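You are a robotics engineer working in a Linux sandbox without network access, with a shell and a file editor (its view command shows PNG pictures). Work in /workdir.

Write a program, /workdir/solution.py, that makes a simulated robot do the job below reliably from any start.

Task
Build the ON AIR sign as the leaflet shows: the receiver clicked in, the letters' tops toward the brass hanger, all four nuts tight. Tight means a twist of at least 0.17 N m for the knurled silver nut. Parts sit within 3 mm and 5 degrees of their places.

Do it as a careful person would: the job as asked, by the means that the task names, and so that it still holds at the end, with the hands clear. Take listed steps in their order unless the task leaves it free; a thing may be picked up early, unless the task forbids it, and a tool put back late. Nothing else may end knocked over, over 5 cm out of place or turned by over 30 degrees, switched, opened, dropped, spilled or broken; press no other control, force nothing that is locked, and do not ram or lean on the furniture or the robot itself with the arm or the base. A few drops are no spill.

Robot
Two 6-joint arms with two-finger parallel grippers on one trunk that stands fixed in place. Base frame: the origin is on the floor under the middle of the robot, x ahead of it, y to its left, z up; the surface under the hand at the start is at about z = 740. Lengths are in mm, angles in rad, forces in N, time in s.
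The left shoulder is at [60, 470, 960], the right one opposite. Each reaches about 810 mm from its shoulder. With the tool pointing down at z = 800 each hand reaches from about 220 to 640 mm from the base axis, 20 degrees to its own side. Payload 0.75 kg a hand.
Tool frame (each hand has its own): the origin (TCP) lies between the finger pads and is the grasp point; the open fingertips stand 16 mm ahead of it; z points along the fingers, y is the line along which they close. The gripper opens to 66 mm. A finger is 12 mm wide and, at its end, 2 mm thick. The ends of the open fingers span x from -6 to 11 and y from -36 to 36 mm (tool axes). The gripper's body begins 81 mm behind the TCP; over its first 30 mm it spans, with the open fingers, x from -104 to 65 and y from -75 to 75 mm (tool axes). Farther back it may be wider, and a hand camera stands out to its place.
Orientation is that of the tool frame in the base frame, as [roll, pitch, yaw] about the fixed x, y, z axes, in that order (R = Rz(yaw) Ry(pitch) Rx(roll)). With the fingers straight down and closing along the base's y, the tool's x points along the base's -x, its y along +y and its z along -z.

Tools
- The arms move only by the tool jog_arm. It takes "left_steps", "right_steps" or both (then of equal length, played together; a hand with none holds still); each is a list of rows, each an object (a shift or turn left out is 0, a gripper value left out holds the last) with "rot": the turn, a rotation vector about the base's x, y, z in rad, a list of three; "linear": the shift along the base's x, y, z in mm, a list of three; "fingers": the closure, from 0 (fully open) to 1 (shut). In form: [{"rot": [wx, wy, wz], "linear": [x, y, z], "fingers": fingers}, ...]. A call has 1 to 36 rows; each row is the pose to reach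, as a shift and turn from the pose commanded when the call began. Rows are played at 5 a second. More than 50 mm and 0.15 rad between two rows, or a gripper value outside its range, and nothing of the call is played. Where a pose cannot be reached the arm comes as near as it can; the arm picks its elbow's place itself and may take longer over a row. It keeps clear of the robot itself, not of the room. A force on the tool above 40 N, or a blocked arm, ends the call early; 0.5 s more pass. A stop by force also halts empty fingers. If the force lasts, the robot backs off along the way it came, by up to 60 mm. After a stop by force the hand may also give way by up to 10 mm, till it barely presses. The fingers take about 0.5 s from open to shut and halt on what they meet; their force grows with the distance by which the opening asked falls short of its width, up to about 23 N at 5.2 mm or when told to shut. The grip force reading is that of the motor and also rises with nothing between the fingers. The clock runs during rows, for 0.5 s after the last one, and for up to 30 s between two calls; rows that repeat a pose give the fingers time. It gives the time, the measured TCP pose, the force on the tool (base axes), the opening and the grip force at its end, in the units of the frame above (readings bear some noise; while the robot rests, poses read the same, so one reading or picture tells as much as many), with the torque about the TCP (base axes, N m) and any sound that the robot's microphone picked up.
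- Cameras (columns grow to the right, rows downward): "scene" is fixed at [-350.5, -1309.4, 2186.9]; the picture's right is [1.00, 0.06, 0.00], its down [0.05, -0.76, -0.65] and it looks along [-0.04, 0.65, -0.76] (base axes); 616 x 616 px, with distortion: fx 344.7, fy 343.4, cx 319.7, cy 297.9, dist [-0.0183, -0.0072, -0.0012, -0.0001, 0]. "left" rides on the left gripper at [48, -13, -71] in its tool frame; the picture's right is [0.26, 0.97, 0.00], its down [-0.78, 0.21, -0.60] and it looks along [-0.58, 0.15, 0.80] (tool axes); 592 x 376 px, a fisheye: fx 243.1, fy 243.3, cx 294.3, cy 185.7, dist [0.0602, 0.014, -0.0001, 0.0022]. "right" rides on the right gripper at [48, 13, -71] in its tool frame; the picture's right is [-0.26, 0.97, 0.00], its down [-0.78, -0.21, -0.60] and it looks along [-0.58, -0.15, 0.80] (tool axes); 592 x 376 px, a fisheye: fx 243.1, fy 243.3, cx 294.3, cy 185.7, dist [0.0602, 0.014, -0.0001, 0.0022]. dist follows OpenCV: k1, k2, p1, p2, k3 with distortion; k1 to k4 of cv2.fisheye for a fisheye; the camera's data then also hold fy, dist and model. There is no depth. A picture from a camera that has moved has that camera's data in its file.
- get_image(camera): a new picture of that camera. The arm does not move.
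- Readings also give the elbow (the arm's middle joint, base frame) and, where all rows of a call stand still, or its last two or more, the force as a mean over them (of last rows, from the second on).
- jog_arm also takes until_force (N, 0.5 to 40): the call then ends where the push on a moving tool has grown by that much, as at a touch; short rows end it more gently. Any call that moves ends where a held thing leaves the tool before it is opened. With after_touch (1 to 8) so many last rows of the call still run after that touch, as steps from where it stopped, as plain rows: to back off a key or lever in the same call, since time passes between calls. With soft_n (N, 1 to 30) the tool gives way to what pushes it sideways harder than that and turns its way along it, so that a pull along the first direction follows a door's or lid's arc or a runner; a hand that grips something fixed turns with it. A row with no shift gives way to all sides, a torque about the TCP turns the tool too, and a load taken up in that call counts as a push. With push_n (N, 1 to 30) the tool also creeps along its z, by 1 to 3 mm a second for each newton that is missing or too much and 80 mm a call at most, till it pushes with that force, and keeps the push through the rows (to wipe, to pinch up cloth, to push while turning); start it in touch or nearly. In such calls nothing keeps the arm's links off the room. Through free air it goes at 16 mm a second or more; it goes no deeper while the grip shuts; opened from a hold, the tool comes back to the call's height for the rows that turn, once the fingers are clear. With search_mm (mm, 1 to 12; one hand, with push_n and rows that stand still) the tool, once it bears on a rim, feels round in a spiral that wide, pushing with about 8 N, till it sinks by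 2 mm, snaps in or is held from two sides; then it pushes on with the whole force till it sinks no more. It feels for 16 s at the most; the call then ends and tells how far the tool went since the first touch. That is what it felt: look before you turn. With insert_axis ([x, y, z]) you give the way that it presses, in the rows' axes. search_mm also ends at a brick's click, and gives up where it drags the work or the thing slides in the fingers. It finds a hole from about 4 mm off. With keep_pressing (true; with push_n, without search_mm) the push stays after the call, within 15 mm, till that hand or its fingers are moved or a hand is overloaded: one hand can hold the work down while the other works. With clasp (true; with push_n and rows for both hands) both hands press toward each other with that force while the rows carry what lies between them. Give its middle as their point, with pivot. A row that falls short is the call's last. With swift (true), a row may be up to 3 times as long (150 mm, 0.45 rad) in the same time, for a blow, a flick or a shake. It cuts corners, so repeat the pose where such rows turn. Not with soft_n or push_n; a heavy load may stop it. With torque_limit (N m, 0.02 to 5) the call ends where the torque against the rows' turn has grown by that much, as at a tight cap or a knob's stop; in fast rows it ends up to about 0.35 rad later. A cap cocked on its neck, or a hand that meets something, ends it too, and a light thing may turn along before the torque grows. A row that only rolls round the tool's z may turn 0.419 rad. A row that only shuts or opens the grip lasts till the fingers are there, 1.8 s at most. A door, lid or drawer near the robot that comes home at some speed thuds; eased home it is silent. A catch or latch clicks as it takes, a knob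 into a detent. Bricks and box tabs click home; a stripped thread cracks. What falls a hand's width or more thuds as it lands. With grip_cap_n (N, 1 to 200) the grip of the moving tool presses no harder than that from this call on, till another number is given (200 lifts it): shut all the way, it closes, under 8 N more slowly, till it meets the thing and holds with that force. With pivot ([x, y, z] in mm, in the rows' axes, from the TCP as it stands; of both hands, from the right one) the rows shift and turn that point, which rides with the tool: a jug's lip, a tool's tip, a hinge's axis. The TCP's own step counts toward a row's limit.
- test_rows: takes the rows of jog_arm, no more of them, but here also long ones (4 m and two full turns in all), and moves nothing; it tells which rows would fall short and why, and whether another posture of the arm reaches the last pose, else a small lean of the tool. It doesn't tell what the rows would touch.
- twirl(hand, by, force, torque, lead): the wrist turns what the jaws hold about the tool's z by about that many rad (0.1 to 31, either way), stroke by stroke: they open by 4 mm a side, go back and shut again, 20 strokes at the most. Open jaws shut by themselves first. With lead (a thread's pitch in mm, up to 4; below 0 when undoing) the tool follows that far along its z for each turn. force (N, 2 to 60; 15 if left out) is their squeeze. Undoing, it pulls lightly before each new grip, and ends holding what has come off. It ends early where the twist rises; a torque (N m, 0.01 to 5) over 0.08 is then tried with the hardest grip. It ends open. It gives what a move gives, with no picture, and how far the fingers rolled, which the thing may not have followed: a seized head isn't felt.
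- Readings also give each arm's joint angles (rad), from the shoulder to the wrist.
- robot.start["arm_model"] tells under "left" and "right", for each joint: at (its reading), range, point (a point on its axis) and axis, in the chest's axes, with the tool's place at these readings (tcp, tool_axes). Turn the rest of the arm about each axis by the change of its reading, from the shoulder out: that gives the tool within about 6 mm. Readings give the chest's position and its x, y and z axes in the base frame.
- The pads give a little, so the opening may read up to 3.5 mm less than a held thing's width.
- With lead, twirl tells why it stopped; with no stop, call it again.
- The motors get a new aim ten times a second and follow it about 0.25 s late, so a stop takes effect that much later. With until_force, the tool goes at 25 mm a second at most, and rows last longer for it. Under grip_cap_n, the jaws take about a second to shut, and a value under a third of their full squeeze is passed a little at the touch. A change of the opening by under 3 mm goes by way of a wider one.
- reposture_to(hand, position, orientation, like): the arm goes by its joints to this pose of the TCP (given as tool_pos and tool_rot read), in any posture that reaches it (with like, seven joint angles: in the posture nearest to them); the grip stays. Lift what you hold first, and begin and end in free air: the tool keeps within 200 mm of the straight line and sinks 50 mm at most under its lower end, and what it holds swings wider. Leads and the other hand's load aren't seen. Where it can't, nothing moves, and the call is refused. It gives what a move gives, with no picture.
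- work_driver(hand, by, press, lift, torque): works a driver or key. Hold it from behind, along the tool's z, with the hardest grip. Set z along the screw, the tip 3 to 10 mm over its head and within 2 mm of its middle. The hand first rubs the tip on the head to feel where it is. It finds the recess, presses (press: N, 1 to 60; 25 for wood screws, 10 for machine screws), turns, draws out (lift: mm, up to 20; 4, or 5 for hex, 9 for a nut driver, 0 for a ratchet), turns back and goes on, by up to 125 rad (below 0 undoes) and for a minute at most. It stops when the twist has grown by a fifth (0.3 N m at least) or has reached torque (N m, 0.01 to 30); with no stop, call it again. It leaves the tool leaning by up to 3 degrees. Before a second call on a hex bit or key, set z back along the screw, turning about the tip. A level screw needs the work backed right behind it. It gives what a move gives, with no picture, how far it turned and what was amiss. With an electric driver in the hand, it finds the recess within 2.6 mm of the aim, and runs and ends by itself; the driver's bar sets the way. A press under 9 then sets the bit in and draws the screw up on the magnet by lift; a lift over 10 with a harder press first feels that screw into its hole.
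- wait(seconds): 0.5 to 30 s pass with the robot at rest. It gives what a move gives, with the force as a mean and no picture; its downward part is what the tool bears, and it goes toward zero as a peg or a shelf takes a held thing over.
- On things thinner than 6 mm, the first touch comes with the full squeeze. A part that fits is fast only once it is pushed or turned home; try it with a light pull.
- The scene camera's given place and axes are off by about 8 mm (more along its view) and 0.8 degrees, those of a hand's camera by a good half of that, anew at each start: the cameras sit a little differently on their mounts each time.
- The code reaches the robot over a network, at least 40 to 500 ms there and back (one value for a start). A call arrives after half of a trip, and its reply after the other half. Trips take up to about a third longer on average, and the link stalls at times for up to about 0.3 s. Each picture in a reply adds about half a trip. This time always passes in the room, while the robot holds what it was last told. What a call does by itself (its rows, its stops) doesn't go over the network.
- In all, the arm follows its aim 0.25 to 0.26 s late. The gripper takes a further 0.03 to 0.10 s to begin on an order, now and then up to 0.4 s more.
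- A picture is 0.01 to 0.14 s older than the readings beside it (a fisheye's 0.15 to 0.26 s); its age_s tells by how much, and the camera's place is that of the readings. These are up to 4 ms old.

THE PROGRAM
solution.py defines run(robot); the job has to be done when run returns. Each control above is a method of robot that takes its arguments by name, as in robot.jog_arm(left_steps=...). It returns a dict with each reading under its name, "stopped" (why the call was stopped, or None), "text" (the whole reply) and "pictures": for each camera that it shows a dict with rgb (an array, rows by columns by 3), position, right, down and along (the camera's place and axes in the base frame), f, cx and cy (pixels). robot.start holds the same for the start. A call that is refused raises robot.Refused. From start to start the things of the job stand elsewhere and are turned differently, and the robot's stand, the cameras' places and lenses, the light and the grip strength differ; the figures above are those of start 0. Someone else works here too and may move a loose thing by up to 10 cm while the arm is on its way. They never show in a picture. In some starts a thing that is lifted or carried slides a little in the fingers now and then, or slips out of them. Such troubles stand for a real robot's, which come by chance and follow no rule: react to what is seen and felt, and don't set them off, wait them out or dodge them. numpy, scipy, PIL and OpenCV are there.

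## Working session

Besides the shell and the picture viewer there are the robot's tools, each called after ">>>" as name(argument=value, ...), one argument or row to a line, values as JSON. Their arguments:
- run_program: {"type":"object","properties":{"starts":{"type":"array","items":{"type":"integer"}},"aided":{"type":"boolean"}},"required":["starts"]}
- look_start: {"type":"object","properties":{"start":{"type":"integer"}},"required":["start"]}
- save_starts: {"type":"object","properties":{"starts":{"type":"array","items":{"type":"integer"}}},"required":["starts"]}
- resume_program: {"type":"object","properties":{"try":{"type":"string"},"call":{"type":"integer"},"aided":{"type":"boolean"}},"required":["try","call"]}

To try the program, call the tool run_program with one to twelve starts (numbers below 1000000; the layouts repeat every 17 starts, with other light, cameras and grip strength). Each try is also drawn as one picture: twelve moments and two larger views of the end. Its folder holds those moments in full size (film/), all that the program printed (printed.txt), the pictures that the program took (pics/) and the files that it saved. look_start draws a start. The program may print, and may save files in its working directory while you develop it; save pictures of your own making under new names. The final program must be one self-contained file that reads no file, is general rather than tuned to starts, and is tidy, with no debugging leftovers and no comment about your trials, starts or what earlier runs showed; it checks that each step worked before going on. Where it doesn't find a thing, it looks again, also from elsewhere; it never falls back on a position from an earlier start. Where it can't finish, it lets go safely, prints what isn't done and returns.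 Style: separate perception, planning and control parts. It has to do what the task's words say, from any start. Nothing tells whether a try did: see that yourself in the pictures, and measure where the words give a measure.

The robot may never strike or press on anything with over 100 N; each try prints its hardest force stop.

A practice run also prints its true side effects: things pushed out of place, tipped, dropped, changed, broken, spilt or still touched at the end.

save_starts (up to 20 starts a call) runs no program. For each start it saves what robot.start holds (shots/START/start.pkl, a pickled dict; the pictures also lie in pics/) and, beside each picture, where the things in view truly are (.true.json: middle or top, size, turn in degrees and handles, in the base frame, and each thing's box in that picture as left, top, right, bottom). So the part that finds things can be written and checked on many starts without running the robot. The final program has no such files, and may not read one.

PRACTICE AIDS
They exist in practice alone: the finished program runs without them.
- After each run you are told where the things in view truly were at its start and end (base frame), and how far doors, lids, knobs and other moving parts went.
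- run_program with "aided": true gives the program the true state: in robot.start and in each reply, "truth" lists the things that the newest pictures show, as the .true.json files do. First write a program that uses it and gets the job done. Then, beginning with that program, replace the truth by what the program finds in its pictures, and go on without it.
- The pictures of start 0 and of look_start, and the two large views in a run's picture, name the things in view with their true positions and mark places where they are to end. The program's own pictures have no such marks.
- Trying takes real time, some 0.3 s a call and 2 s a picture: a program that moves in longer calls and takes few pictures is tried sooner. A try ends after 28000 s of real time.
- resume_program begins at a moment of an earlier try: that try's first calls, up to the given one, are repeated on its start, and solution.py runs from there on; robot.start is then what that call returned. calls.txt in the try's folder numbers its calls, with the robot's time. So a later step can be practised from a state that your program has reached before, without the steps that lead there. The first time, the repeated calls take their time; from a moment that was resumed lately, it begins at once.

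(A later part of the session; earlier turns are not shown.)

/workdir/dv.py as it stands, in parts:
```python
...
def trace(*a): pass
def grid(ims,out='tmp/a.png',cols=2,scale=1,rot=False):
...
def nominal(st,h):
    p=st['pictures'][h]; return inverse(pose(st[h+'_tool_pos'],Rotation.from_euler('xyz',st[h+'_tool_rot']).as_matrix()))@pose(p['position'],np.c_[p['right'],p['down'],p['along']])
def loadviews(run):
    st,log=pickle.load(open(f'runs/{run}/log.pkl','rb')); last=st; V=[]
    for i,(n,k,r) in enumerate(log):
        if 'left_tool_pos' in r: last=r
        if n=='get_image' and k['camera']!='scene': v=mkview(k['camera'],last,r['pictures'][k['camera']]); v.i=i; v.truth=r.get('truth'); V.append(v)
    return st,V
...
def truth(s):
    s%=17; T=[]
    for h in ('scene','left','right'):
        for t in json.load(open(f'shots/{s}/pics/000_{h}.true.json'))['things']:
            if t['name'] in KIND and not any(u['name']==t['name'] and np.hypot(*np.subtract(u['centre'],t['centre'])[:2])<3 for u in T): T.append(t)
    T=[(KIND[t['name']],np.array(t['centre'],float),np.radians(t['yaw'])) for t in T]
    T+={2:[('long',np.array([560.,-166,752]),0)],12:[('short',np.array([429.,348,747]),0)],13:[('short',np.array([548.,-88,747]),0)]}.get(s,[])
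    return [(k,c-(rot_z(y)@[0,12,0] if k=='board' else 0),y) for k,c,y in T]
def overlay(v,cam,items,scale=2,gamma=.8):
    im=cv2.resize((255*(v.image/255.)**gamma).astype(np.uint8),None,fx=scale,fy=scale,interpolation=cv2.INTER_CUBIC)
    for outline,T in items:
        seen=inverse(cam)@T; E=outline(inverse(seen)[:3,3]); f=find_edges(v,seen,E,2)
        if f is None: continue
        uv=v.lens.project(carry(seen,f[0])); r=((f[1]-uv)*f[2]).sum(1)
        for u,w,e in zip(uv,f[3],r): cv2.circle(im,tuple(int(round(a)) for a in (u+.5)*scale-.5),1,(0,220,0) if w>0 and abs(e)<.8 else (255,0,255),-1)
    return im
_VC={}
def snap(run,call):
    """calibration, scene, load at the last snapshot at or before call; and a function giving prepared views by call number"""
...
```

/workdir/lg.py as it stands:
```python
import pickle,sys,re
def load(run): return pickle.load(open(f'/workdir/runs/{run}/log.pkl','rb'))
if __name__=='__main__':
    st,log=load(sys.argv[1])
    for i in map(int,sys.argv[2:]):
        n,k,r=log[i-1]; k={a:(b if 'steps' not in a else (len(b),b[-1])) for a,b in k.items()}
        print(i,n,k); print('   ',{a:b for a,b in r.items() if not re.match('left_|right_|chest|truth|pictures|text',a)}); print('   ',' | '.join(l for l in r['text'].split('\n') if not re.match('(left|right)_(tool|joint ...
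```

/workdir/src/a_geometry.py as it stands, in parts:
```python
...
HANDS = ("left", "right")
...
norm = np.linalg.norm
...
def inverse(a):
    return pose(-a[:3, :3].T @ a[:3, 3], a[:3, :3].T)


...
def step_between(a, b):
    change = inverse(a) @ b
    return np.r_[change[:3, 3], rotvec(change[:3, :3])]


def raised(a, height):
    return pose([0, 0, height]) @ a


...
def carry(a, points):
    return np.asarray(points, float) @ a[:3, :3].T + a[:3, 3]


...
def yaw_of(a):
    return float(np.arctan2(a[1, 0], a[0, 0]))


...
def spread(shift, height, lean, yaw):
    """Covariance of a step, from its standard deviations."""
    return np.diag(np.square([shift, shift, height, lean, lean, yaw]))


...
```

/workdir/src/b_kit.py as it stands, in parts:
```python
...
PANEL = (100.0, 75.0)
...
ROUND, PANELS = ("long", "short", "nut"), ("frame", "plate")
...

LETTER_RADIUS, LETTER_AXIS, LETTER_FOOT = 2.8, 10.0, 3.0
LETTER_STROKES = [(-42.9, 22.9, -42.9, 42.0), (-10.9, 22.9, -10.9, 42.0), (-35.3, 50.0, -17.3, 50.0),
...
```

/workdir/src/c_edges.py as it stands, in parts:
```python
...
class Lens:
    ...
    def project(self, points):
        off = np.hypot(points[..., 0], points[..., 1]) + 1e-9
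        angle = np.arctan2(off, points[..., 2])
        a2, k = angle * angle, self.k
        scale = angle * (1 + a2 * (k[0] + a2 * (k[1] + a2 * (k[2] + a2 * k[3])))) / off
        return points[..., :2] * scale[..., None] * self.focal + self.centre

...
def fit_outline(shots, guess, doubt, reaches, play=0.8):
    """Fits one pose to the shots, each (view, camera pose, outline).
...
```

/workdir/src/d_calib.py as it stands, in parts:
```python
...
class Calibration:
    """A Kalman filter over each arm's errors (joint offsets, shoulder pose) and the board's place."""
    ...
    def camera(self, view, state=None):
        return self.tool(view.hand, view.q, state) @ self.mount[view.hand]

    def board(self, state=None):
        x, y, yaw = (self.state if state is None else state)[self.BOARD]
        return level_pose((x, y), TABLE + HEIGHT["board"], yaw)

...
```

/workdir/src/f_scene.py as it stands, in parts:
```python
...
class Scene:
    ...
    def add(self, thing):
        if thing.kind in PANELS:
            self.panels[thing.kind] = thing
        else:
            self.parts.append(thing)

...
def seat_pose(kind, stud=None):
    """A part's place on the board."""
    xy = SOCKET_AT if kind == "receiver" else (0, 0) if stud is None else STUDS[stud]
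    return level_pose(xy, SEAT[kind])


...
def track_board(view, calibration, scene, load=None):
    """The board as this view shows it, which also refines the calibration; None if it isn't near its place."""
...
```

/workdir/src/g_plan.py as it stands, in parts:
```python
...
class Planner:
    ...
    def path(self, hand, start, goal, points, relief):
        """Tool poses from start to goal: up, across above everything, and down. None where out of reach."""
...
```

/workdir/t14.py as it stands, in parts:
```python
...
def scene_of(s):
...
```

```bash
cd /workdir && sed -i 's/LETTER_RADIUS, LETTER_AXIS, LETTER_FOOT = 2.8, 10.0, 3.0/LETTER_RADIUS, LETTER_AXIS, LETTER_FOOT = 2.85, 10.0, 1.7/' src/b_kit.py && python - <<'E'
from t14 import *
ims=[]
for s in range(17):
    T=truth(s); C,S,P=scene_of(s); pl=S.panels['plate'].pose; fr=S.panels['frame'].pose
    o=[]
    for k,c,y in T:
        if k in ROUND+('receiver',):
            for n,a in (('plate',pl),('frame',fr)):
                l=carry(inverse(a),c)[:2]
                if np.all(np.abs(l)<np.add(PANEL,25)): o.append('%s@%s(%d,%d) rest(%d,%d)'%(k,n,*l,*carry(inverse(S.rests[n]),c)[:2]))
    print(s,'plate',pl[:2,3],'%d'%np.degrees(yaw_of(pl)),'in rest',step_between(S.rests['plate'],pl)[[0,1,5]]*[1,1,57.3],o)
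for run in ('005_start8','005_start9','003_start10'):
    st,V=loadviews(run); T=truth(int(run.split('start')[1])); p=[c for k,c,y in T if k=='plate'][0]
    C=Calibration(); C.mount={h:nominal(st,h) for h in HANDS}
    v=min(V,key=lambda v:norm(C.camera(v)[:2,3]+40*C.camera(v)[:2,2]-p[:2])); ims.append(v.image)
grid(ims,cols=2,scale=1.5,rot=True)
E
python - <<'E'
import sys; sys.path.insert(0,'/workdir')
from lg import load
st,log=load('008_start6')
last=None
for i,(n,k,r) in enumerate(log):
    for t in r.get('truth') or []:
        if 'plate' in t['name'] and str(t['centre'])!=last: last=str(t['centre']); print(i+1,t)
print(set(t['name'] for n,k,r in log for t in r.get('truth') or []))
E
```

```text
0 plate [ 492. -442.] 72 in rest [-92.   3. -18.] []
1 plate [ 467. -407.] -83 in rest [-107.     78.   -173.01] ['short@plate(2,-91) rest(-121,168)', 'nut@plate(-43,-54) rest(-70,137)']
2 plate [ 552. -422.] -79 in rest [ -72.    -57.   -169.01] []
3 plate [ 460. -316.] 33 in rest [-66.  35. -57.] []
4 plate [ 428. -187.] -174 in rest [ 13.   117.    96.01] []
5 plate [ 525. -291.] -171 in rest [-91.    20.    99.01] ['short@plate(117,-71) rest(-39,147)']
6 plate [ 432. -396.] 87 in rest [-96.  63.  -3.] []
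7 plate [ 542. -149.] 113 in rest [-49.   3.  23.] ['short@plate(-15,91) rest(-99,81)']
8 plate [ 447. -309.] -98 in rest [ -9.    98.   172.01] ['short@plate(88,-26) rest(-93,137)']
9 plate [ 513. -366.] -138 in rest [-66.    32.   132.01] ['short@plate(70,1) rest(-114,83)']
10 plate [ 412. -294.] -179 in rest [-94.    83.    91.01] ['short@plate(50,-14) rest(-80,134)']
11 plate [ 485. -386.] 135 in rest [-36.  10.  45.] []
12 plate [ 527. -372.] -165 in rest [-122.     18.    105.01] ['nut@plate(-110,-90) rest(-6,-65)']
13 plate [ 540. -390.] 172 in rest [-90.   -45.    82.01] []
14 plate [ 421. -315.] 97 in rest [-65.  74.   7.] ['nut@plate(83,89) rest(7,173)']
15 plate [ 321. -483.] 5 in rest [-133.    224.    -85.01] ['nut@plate(15,10) rest(-121,208)']
16 plate [ 453. -338.] 86 in rest [-88.  92.  -4.] []
1 {'name': 'lettered clear plate', 'centre': [432.0, -396.0, 759.0], 'size': [200.0, 150.0, 17.0], 'yaw': 87.0, 'tilt': 6, 'foot_top_z': [740.0, 778.0]}
432 {'name': 'lettered clear plate', 'centre': [366.0, -400.0, 756.0], 'size': [200.0, 150.0, 17.0], 'yaw': 100.0, 'tilt': 6, 'foot_top_z': [740.0, 773.0]}
{'shipping label', 'studio sign leaflet', 'white receiver', 'red neon reel', 'short black spacer', 'long silver spacer', 'gold frame', 'teal mailer right wall top', 'studded back board', 'label feeder', 'knurled silver nut', 'teal mailer right inner wall', 'lettered clear plate'}
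```

View /workdir/tmp/a.png

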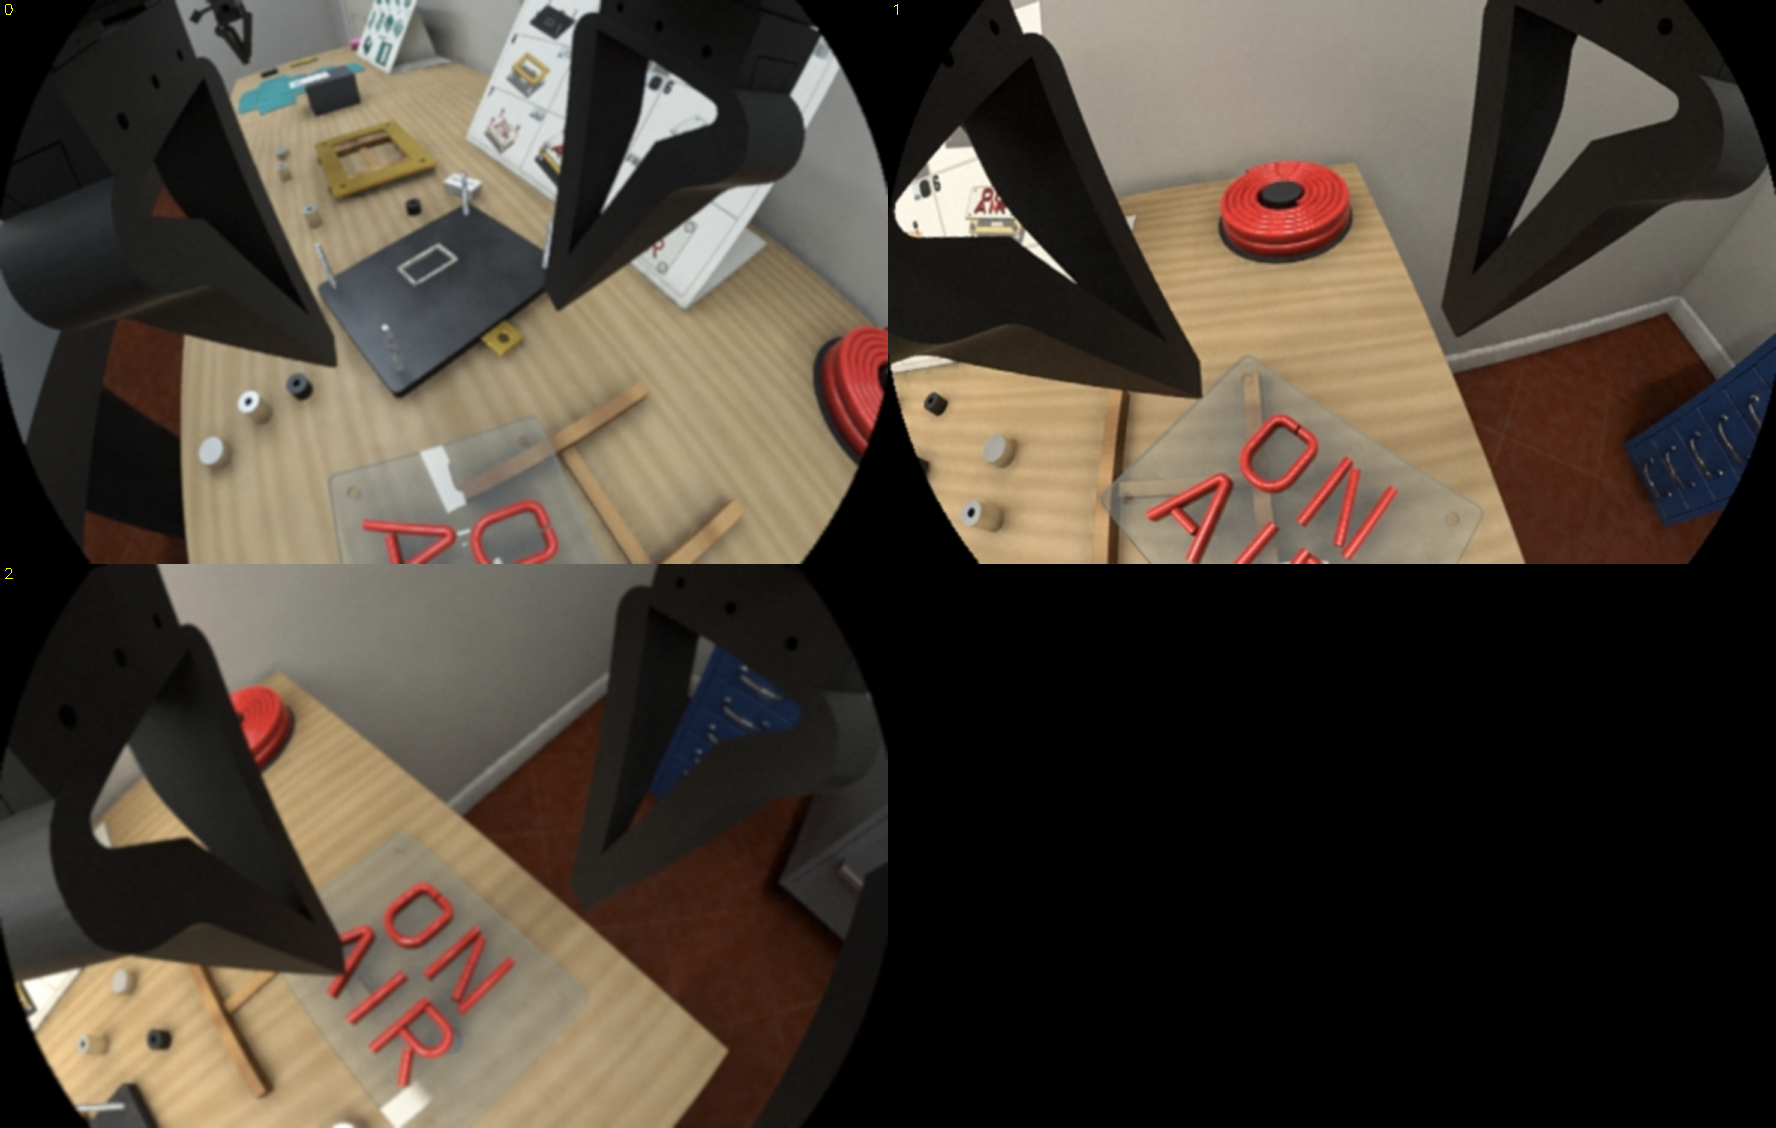

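```bash
cd /workdir && for r in 2 13 3 6; do echo "== $r"; grep "FIT\|depths\|search_mm\|heard" runs/008_start$r/trace.txt | awk '$1<640' | sed -e 's/ aside.*F / F /' -e "s/jog \(left\|right\) {'push_n': 9, 'search_mm': \(.\).*\] [0-9.]* /search\2 /" -e "s/jog.*heard/heard/" | cut -c1-100 | tr '\n' ';' | sed 's/;\([0-9]* FIT\)/\n\1/g' | sed 's/ F \[[^]]*\]//g; s/; the commanded pose[^;]*//g' | cut -c1-260; echo; done; python lg.py 008_start2 780 | cut -c1-700; python - <<'E'
import glob,sys,numpy as np
from lg import load
for run in ['007_start23','007_start40','007_start57','007_start6','008_start2','008_start3','008_start13']:
    st,log=load(run); print(run,[np.round(np.percentile([r[h+'_finger_force'] for n,k,r in log if h+'_finger_gap' in r and 15<r[h+'_finger_gap']<25.0 and r[h+'_finger_force']>8] or [0],50),1) for h in ('left','right')])
E
```

```text
== 2
119 FIT receiver None right 491.00;137 depths [4.82];139 depths [5.97]
152 FIT long 3 right 397.62;162 depths [-0.87];163 search3 the right tool went since the first touch: [-1.5, -3.9, -55.1] | stopped in row 3 (right;164 depths [54.55];166 depths [53.22]
181 FIT long 2 left 479.55;202 depths [-0.71];203 search3 the left tool went since the first touch: [-2.9, 5.0, -55.0] | stopped in row 3 (left ha;204 depths [55.05];206 depths [54.36]
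220 FIT long 1 left 538.23;236 depths [5.69];238 depths [54.73]
252 FIT long 0 right 469.37;261 depths [5.44];263 depths [55.64]
280 FIT frame None left 576.83;300 depths [6.22 6.92 6.28 5.58];302 depths [29.9  30.07 29.79 29.62]
315 FIT short 3 right 398.03;334 depths [6.59];336 depths [25.13]
352 FIT short 0 right 467.55;366 depths [1.15];367 search3 the right tool went since the first touch: [-0.4, -0.2, 0.0];368 depths [25.56];370 depths [25.33]
385 FIT short 2 left 474.37;401 depths [4.89];403 depths [23.67]
417 FIT short 1 left 536.48;433 depths [3.7];435 depths [23.57]
448 FIT plate None right 501.26;468 depths [5.01 7.99 6.69 3.71];470 depths [11.04 11.92 11.82 10.94]
483 FIT nut 3 right 397.60;500 depths [1.01]
556 FIT nut 0 right 461.23;576 depths [1.91]
638 FIT nut 2 left 481.79;

== 13
103 FIT receiver None left 539.83;123 depths [1.31];124 search3 the left tool went since the first touch: [0.6, -0.5, -2.3];125 depths [3.75];146 depths [3.97];147 heard: snap;148 depths [6.49]
162 FIT long 3 right 430.36;171 depths [5.96];173 depths [54.49]
189 FIT long 2 left 447.20;210 depths [-1.12];211 search3 the left tool went since the first touch: [2.8, 0.6, -55.1] | stopped in row 3 (left han;212 depths [54.58];214 depths [54.2]
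228 FIT long 0 right 496.70;245 depths [5.21];247 depths [54.39]
281 FIT long 1 left 514.68;294 depths [6.89];296 depths [54.92]
311 FIT frame None left 548.72;332 depths [1.89 3.53 4.1  2.47];333 search3 the left tool went since the first touch: [-0.7, 0.8, -0.9];334 depths [30.04 29.9  28.4  28.55];336 depths [28.68 29.51 29.35 28.52]
353 FIT short 3 right 431.02;373 depths [-1.73];374 search3 the right tool went since the first touch: [0.2, -4.0, -25.1] | stopped in row 3 (right ;375 depths [23.76];377 depths [21.84]
392 FIT short 2 left 444.51;413 depths [-1.13];414 search3 the left tool went since the first touch: [-1.7, 3.7, -24.9] | stopped in row 3 (left ha;415 depths [23.92];417 depths [19.63]
430 FIT short 1 left 509.96;439 depths [-0.67];440 search3 the left tool went since the first touch: [-5.3, 3.2, -25.0] | stopped in row 3 (left ha;441 depths [23.56];461 depths [-0.17];462 search3 the left tool went since the first touch: [-6.2, 3.7, -24.9] |
495 FIT short 0 right 504.36;509 depths [6.25];511 depths [24.31]
524 FIT plate None right 536.34;545 depths [4.49 6.02 5.69 4.16];547 depths [10.94 12.31 12.42 11.04]
560 FIT nut 3 right 433.82;579 depths [0.76]
637 FIT nut 2 left 449.33;

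== 3
86 FIT receiver None left 554.17;107 depths [3.73];109 depths [5.88]
122 FIT long 0 left 441.68;143 depths [4.6];145 depths [55.22]
160 FIT long 1 right 452.75;172 depths [6.76];174 depths [54.25]
204 FIT long 2 right 514.28;223 depths [6.78];225 depths [54.64]
260 FIT long 3 left 517.81;273 depths [4.32];275 depths [54.71]
289 FIT frame None left 544.19;299 depths [4.94 8.06 8.85 5.73];301 depths [29.6  30.73 30.07 28.94]
316 FIT short 0 left 440.67;330 depths [0.08];331 search3 the left tool went since the first touch: [-1.7, 3.7, -25.0] | stopped in row 3 (left ha;332 depths [24.54];334 depths [21.07]
351 FIT short 1 right 450.69;361 depths [4.99];363 depths [23.99];

== 6
103 FIT receiver None left 548.86;123 depths [4.88];124 heard: snap;125 depths [6.22]
138 FIT long 3 right 440.68;148 depths [5.16];150 depths [54.49]
166 FIT long 2 left 455.21;176 depths [4.37];178 depths [55.02]
192 FIT long 0 right 522.12;211 depths [5.95];213 depths [54.83]
243 FIT long 1 left 513.07;253 depths [6.1];255 depths [55.]
270 FIT frame None left 555.94;284 depths [4.67 5.93 6.29 5.03];286 depths [30.1  29.82 29.23 29.5 ]
300 FIT short 3 right 441.41;319 depths [4.87];321 depths [23.88]
335 FIT short 2 left 455.12;356 depths [6.09];358 depths [23.56]
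372 FIT short 1 left 513.00;390 depths [6.1];392 depths [24.21]
406 FIT short 0 right 521.80;425 depths [3.78];427 depths [23.75];

780 jog_arm {'left_steps': (36, {'linear': [0.20329239709525382, -0.38525758497624807, 2.0213107339785665], 'rot': [-0.1688125152062013, -0.07580388756348959, 2.0691147429315793]}), 'torque_limit': 0.3}
    {'stopped': 'stopped in row 32 (left hand): the torque grew by the amount asked; the commanded pose is now the measured one', 't': 1675.0, "left joints allow a turn about the tool's z of": [0.349, -5.76], 'stopped in row 32 (left hand)': 'the torque grew by the amount asked; the commanded pose is now the measured one'}
    t: 1675.0 | left_wrist_force: [1.5, -0.7, 1.3] | left_moment: [-0.08, 0.12, -0.25] | left_finger_gap: 23.4 | left_finger_force: 33.2 | right_wrist_force: [-0.2, 0.5, -0.2] | right_moment: [0.01, 0.03, -0.01] | right_finger_gap: 66.1 | right_finger_force: 0.0 | left joints allow a turn about the tool's z of: [0.349, -5.76] | stopped in row 32 (left hand): the torque grew by the amount asked; the commanded pose is now the measured one
007_start23 [np.float64(33.1), np.float64(33.0)]
007_start40 [np.float64(33.0), np.float64(33.0)]
007_start57 [np.float64(33.0), np.float64(33.0)]
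007_start6 [np.float64(33.0), np.float64(33.0)]
008_start2 [np.float64(33.0), np.float64(33.0)]
008_start3 [np.float64(26.0), np.float64(26.0)]
008_start13 [np.float64(33.0), np.float64(33.1)]
```

```bash
cd /workdir && python - <<'E'
import glob,sys,numpy as np
from lg import load
for run in ['006_start6','006_start23','007_start23','007_start40','007_start57','007_start6','008_start2','008_start3','008_start6','008_start13']:
    st,log=load(run); print(run,[(i+1,n,[a for a in k if 'steps' not in a],r.get('heard')) for i,(n,k,r) in enumerate(log) if 'heard' in r.get('text','')])
for run,a,b in (('008_start2',134,144),('008_start3',104,114),('008_start6',120,130),('008_start13',143,153)):
    st,log=load(run); print(run)
    for i in range(a,b):
        n,k,r=log[i-1]
        if n=='get_image': print('  ',i,[(t['centre'],t['yaw'],t.get('tilt'),t['foot_top_z']) for t in r['truth'] if 'receiver' in t['name'] or 'board' in t['name']])
        else:
            h='left' if 'left_steps' in k else 'right'; print('  ',i,[a for a in k if 'steps' not in a],r[h+'_tool_pos'],r[h+'_wrist_force'],r[h+'_finger_gap'])
E
```

```text
006_start6 []
006_start23 [(56, 'jog_arm', [], 'snap')]
007_start23 []
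007_start40 []
007_start57 [(273, 'jog_arm', ['push_n'], 'snap'), (279, 'jog_arm', [], 'pop')]
007_start6 [(238, 'jog_arm', ['push_n'], 'snap')]
008_start2 []
008_start3 []
008_start6 [(124, 'jog_arm', ['push_n'], 'snap')]
008_start13 [(147, 'jog_arm', ['push_n'], 'snap')]
008_start2
   134 [] [308.4, -48.0, 782.0] [1.0, 2.2, 0.3] 22.8
   135 [([334.0, -48.0, 774.0], -91.0, 0, [740.0, 809.0]), ([305.0, -45.0, 772.0], 88.0, 1, [763.0, 781.0])]
   136 [] [307.0, -49.6, 774.6] [-2.3, -5.0, 0.3] 22.8
   137 [([334.0, -48.0, 774.0], -91.0, 0, [740.0, 809.0]), ([304.0, -48.0, 764.0], 88.0, 1, [755.0, 773.0])]
   138 ['push_n'] [307.4, -49.3, 773.2] [-5.2, -9.2, 10.6] 22.8
   139 [([334.0, -48.0, 774.0], -91.0, 0, [740.0, 809.0]), ([304.0, -47.0, 763.0], 88.0, 1, [754.0, 772.0])]
   140 [] [307.2, -49.2, 773.3] [0.0, -1.7, -0.5] 34.6
   141 [] [310.0, -44.2, 845.6] [2.3, 4.3, -1.2] 34.6
   142 [] [310.1, -44.1, 845.7] [-1.2, -1.7, -0.1] 65.8
   143 [([334.0, -48.0, 774.0], -91.0, 0, [740.0, 809.0]), ([304.0, -47.0, 762.0], 89.0, 0, [754.0, 771.0])]
008_start3
   104 [] [363.3, -2.1, 782.5] [0.5, -0.8, -0.2] 22.9
   105 [] [363.0, -1.8, 782.7] [-3.2, 5.7, -1.0] 22.9
   106 [] [361.5, -1.2, 775.4] [-1.5, 3.1, 1.5] 22.9
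   107 [([331.0, 3.0, 774.0], 86.0, 0, [740.0, 809.0]), ([361.0, 1.0, 765.0], -94.0, 1, [756.0, 773.0])]
   108 ['push_n'] [361.9, -2.1, 773.4] [-3.2, 6.0, 11.4] 22.9
   109 [([331.0, 3.0, 774.0], 86.0, 0, [740.0, 809.0]), ([362.0, 1.0, 763.0], -94.0, 1, [754.0, 771.0])]
   110 [] [361.7, -4.9, 768.6] [2.5, -5.3, 6.9] 34.5
   111 [] [364.1, -7.9, 849.6] [0.6, 0.0, -1.9] 34.9
   112 [] [364.0, -7.7, 849.7] [-0.5, 1.0, -1.6] 65.8
   113 [([331.0, 3.0, 774.0], 86.0, 0, [740.0, 809.0]), ([362.0, 0.0, 762.0], -94.0, 0, [754.0, 771.0])]
008_start6
   120 [] [330.7, -13.2, 787.9] [-1.2, 2.1, -0.3] 22.8
   121 [] [330.7, -13.3, 788.0] [-1.4, 1.7, -0.6] 22.8
   122 [] [330.4, -11.7, 780.5] [0.9, -3.2, 0.1] 22.8
   123 [([361.0, -7.0, 774.0], -84.0, 0, [740.0, 809.0]), ([331.0, -10.0, 763.0], -84.0, 1, [754.0, 772.0])]
   124 ['push_n'] [330.5, -12.1, 778.3] [-0.4, 1.0, 12.6] 22.8
   125 [([361.0, -7.0, 774.0], -84.0, 0, [740.0, 809.0]), ([331.0, -10.0, 763.0], -84.0, 1, [754.0, 772.0])]
   126 [] [330.5, -12.0, 772.0] [-3.3, 4.8, 2.0] 34.8
   127 [] [334.0, -16.9, 852.0] [5.6, -10.1, -0.8] 34.8
   128 [] [333.5, -16.7, 852.1] [1.1, -1.4, -1.4] 65.7
   129 [([361.0, -7.0, 774.0], -84.0, 0, [740.0, 809.0]), ([331.0, -10.0, 763.0], -84.0, 0, [754.0, 771.0])]
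008_start13
   143 [] [313.2, -19.4, 785.9] [2.4, -5.8, -1.6] 22.8
   144 [] [313.1, -19.2, 785.8] [2.5, -5.8, -1.4] 22.8
   145 [] [312.0, -17.1, 778.4] [1.7, -3.1, -0.9] 22.8
   146 [([345.0, -9.0, 774.0], -91.0, 0, [740.0, 809.0]), ([314.0, -8.0, 765.0], -90.0, 0, [756.0, 774.0])]
   147 ['push_n'] [312.4, -17.7, 776.0] [-2.9, 3.7, 13.3] 22.8
   148 [([345.0, -9.0, 774.0], -90.0, 0, [740.0, 809.0]), ([315.0, -9.0, 763.0], -91.0, 0, [754.0, 771.0])]
   149 [] [313.1, -19.3, 770.2] [0.6, -2.4, 4.4] 34.8
   150 [] [314.8, -21.4, 850.9] [-0.7, 2.2, -0.9] 34.8
   151 [] [315.7, -21.5, 851.1] [-3.2, 6.7, 0.1] 65.6
   152 [([345.0, -9.0, 774.0], -90.0, 0, [740.0, 809.0]), ([315.0, -9.0, 763.0], -90.0, 0, [754.0, 771.0])]
```

```bash
cd /workdir && cat >> src/f_scene.py <<'E'
def seated_share(view, camera, board, kind, stud):
    """How much of a round part's outline the view shows in its place on the board."""
    outline = functools.partial(held_round_outline, kind=kind)
    fit = fit_outline([(view, camera, outline)], board @ seat_pose(kind, stud), spread(0.5, 0.5, 0.003, 0.003), (3, 2))
    trace("seated", kind, stud, fit.shown, fit.share, step_between(board @ seat_pose(kind, stud), fit.pose)[:3])
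    return fit.share


E
cat > t19.py <<'E'
from dv import *
import dv,re
out={}
def tr(*a): out[a[0]]=a
dv.trace=tr; ims=[]
for run in ('008_start2','008_start13','008_start6','008_start3'):
    L=[l.split() for l in open(f'runs/{run}/trace.txt')]
    for i,l in enumerate(L):
        if l[1]=='FIT' and l[2] in ROUND:
            nx=[int(m[0]) for m in L[i:] if m[1]=='STEP']
            if not nx: continue
            c=nx[0]; C,sc,load,view=snap(run,c); v=view(c); kind,stud=l[2],int(l[3])
            B=track_board(v,C,sc)
            if B is None: print('lost'); continue
            cam=C.camera(v); o=[]
            for dz in (0,3,8):
                seated_share(v,cam,raised(B,dz),kind,stud); o.append('%.2f'%out['seated'][4])
                if dz==0: a=out['seated']
            C,sc,load,view=snap(run,int(l[0])); w=view(int(l[0])+2) if int(l[0])+2 in dv._VC[run] else None
            if w is not None:
                B2=track_board(w,C,sc,load[w.hand]); 
                if B2 is not None: seated_share(w,C.camera(w),B2,kind,stud); o.append('empty %.2f'%out['seated'][4])
            print(run[4:],c,kind,stud,a[3],a[5],*o)
            if len(ims)<24:
                T=B@seat_pose(kind,stud); im=overlay(v,cam,[(functools.partial(held_round_outline,kind=kind),T)],3); p=(3*v.lens.project(carry(inverse(cam),T[:3,3]))).astype(int); ims.append(im[max(0,p[1]-130):p[1]+110,p[0]-120:p[0]+120])
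grid(ims,cols=8,rot=True)
E
python t19.py
```

```text
start2 170 long 3 70 [-0.53  0.39  0.12] 0.80 0.79 0.31 empty 0.25
start2 210 long 2 69 [ 0.96  0.54 -0.17] 0.84 0.46 0.28 empty 0.26
start2 242 long 1 69 [ 1.1  -0.41 -0.07] 0.81 0.42 0.30 empty 0.10
start2 267 long 0 70 [-0.1  -0.49 -0.02] 0.71 0.44 0.40 empty 0.20
start2 340 short 3 71 [ 0.02 -0.02 -0.49] 0.79 0.49 0.35
start2 374 short 0 71 [ 0.09  0.1  -0.35] 0.79 0.54 0.32 empty 0.17
start2 407 short 2 70 [0.43 0.72 0.29] 0.83 0.54 0.36 empty 0.17
start2 439 short 1 70 [0.17 0.01 0.9 ] 0.80 0.80 0.39 empty 0.24
start2 547 nut 3 57 [ 0.11  0.7  -0.28] 0.91 0.16 0.26 empty 0.11
start2 625 nut 0 44 [ 0.12  0.26 -0.42] 0.64 0.14 0.07 empty 0.10
start2 708 nut 2 44 [ 0.64  0.44 -0.09] 0.68 0.34 0.24 empty 0.23
start13 177 long 3 69 [-0.94  0.18 -0.  ] 0.74 0.72 0.32 empty 0.19
start13 218 long 2 69 [ 0.71  0.64 -0.05] 0.86 0.49 0.32 empty 0.21
start13 251 long 0 70 [ 0.52 -0.1  -0.02] 0.77 0.69 0.34 empty 0.27
start13 300 long 1 69 [0.97 0.04 0.16] 0.81 0.77 0.29 empty 0.22
start13 381 short 3 70 [0.26 0.17 0.31] 0.84 0.79 0.30 empty 0.17
start13 421 short 2 69 [0.   0.03 0.04] 0.77 0.74 0.35 empty 0.19
start13 469 short 1 70 [1.15 0.26 0.34] 0.81 0.21 0.19 empty 0.31
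start13 515 short 0 71 [-0.21  0.2   0.31] 0.85 0.85 0.30 empty 0.13
start13 626 nut 3 57 [-0.67 -0.71 -0.24] 0.98 0.23 0.19 empty 0.25
start6 154 long 3 68 [-0.4   0.92 -0.12] 0.85 0.38 0.33
start6 182 long 2 70 [ 0.89  0.3  -0.04] 0.80 0.49 0.24 empty 0.25
start6 217 long 0 69 [ 0.48  0.64 -0.14] 0.81 0.70 0.38 empty 0.20
start6 259 long 1 69 [0.62 0.23 0.12] 0.84 0.78 0.29 empty 0.25
start6 325 short 3 70 [-0.81  0.57  0.63] 0.84 0.30 0.17 empty 0.16
start6 362 short 2 70 [ 0.43 -0.44  0.17] 0.81 0.83 0.36 empty 0.18
start6 396 short 1 70 [ 0.51 -0.67  0.35] 0.79 0.34 0.24 empty 0.27
start6 431 short 0 70 [-1.1   0.05  0.45] 0.77 0.43 0.19 empty 0.23
start3 149 long 0 68 [-0.79 -0.31  0.07] 0.75 0.65 0.23 empty 0.15
start3 178 long 1 70 [0.73 0.17 0.24] 0.80 0.76 0.41 empty 0.24
start3 229 long 2 70 [0.63 0.45 0.08] 0.73 0.46 0.41 empty 0.20
start3 279 long 3 69 [-0.87  0.22  0.22] 0.81 0.78 0.28 empty 0.10
start3 338 short 0 69 [ 0.53 -0.03 -0.45] 0.70 0.51 0.38 empty 0.17
start3 367 short 1 70 [0.54 0.49 0.56] 0.76 0.74 0.33 empty 0.18
```

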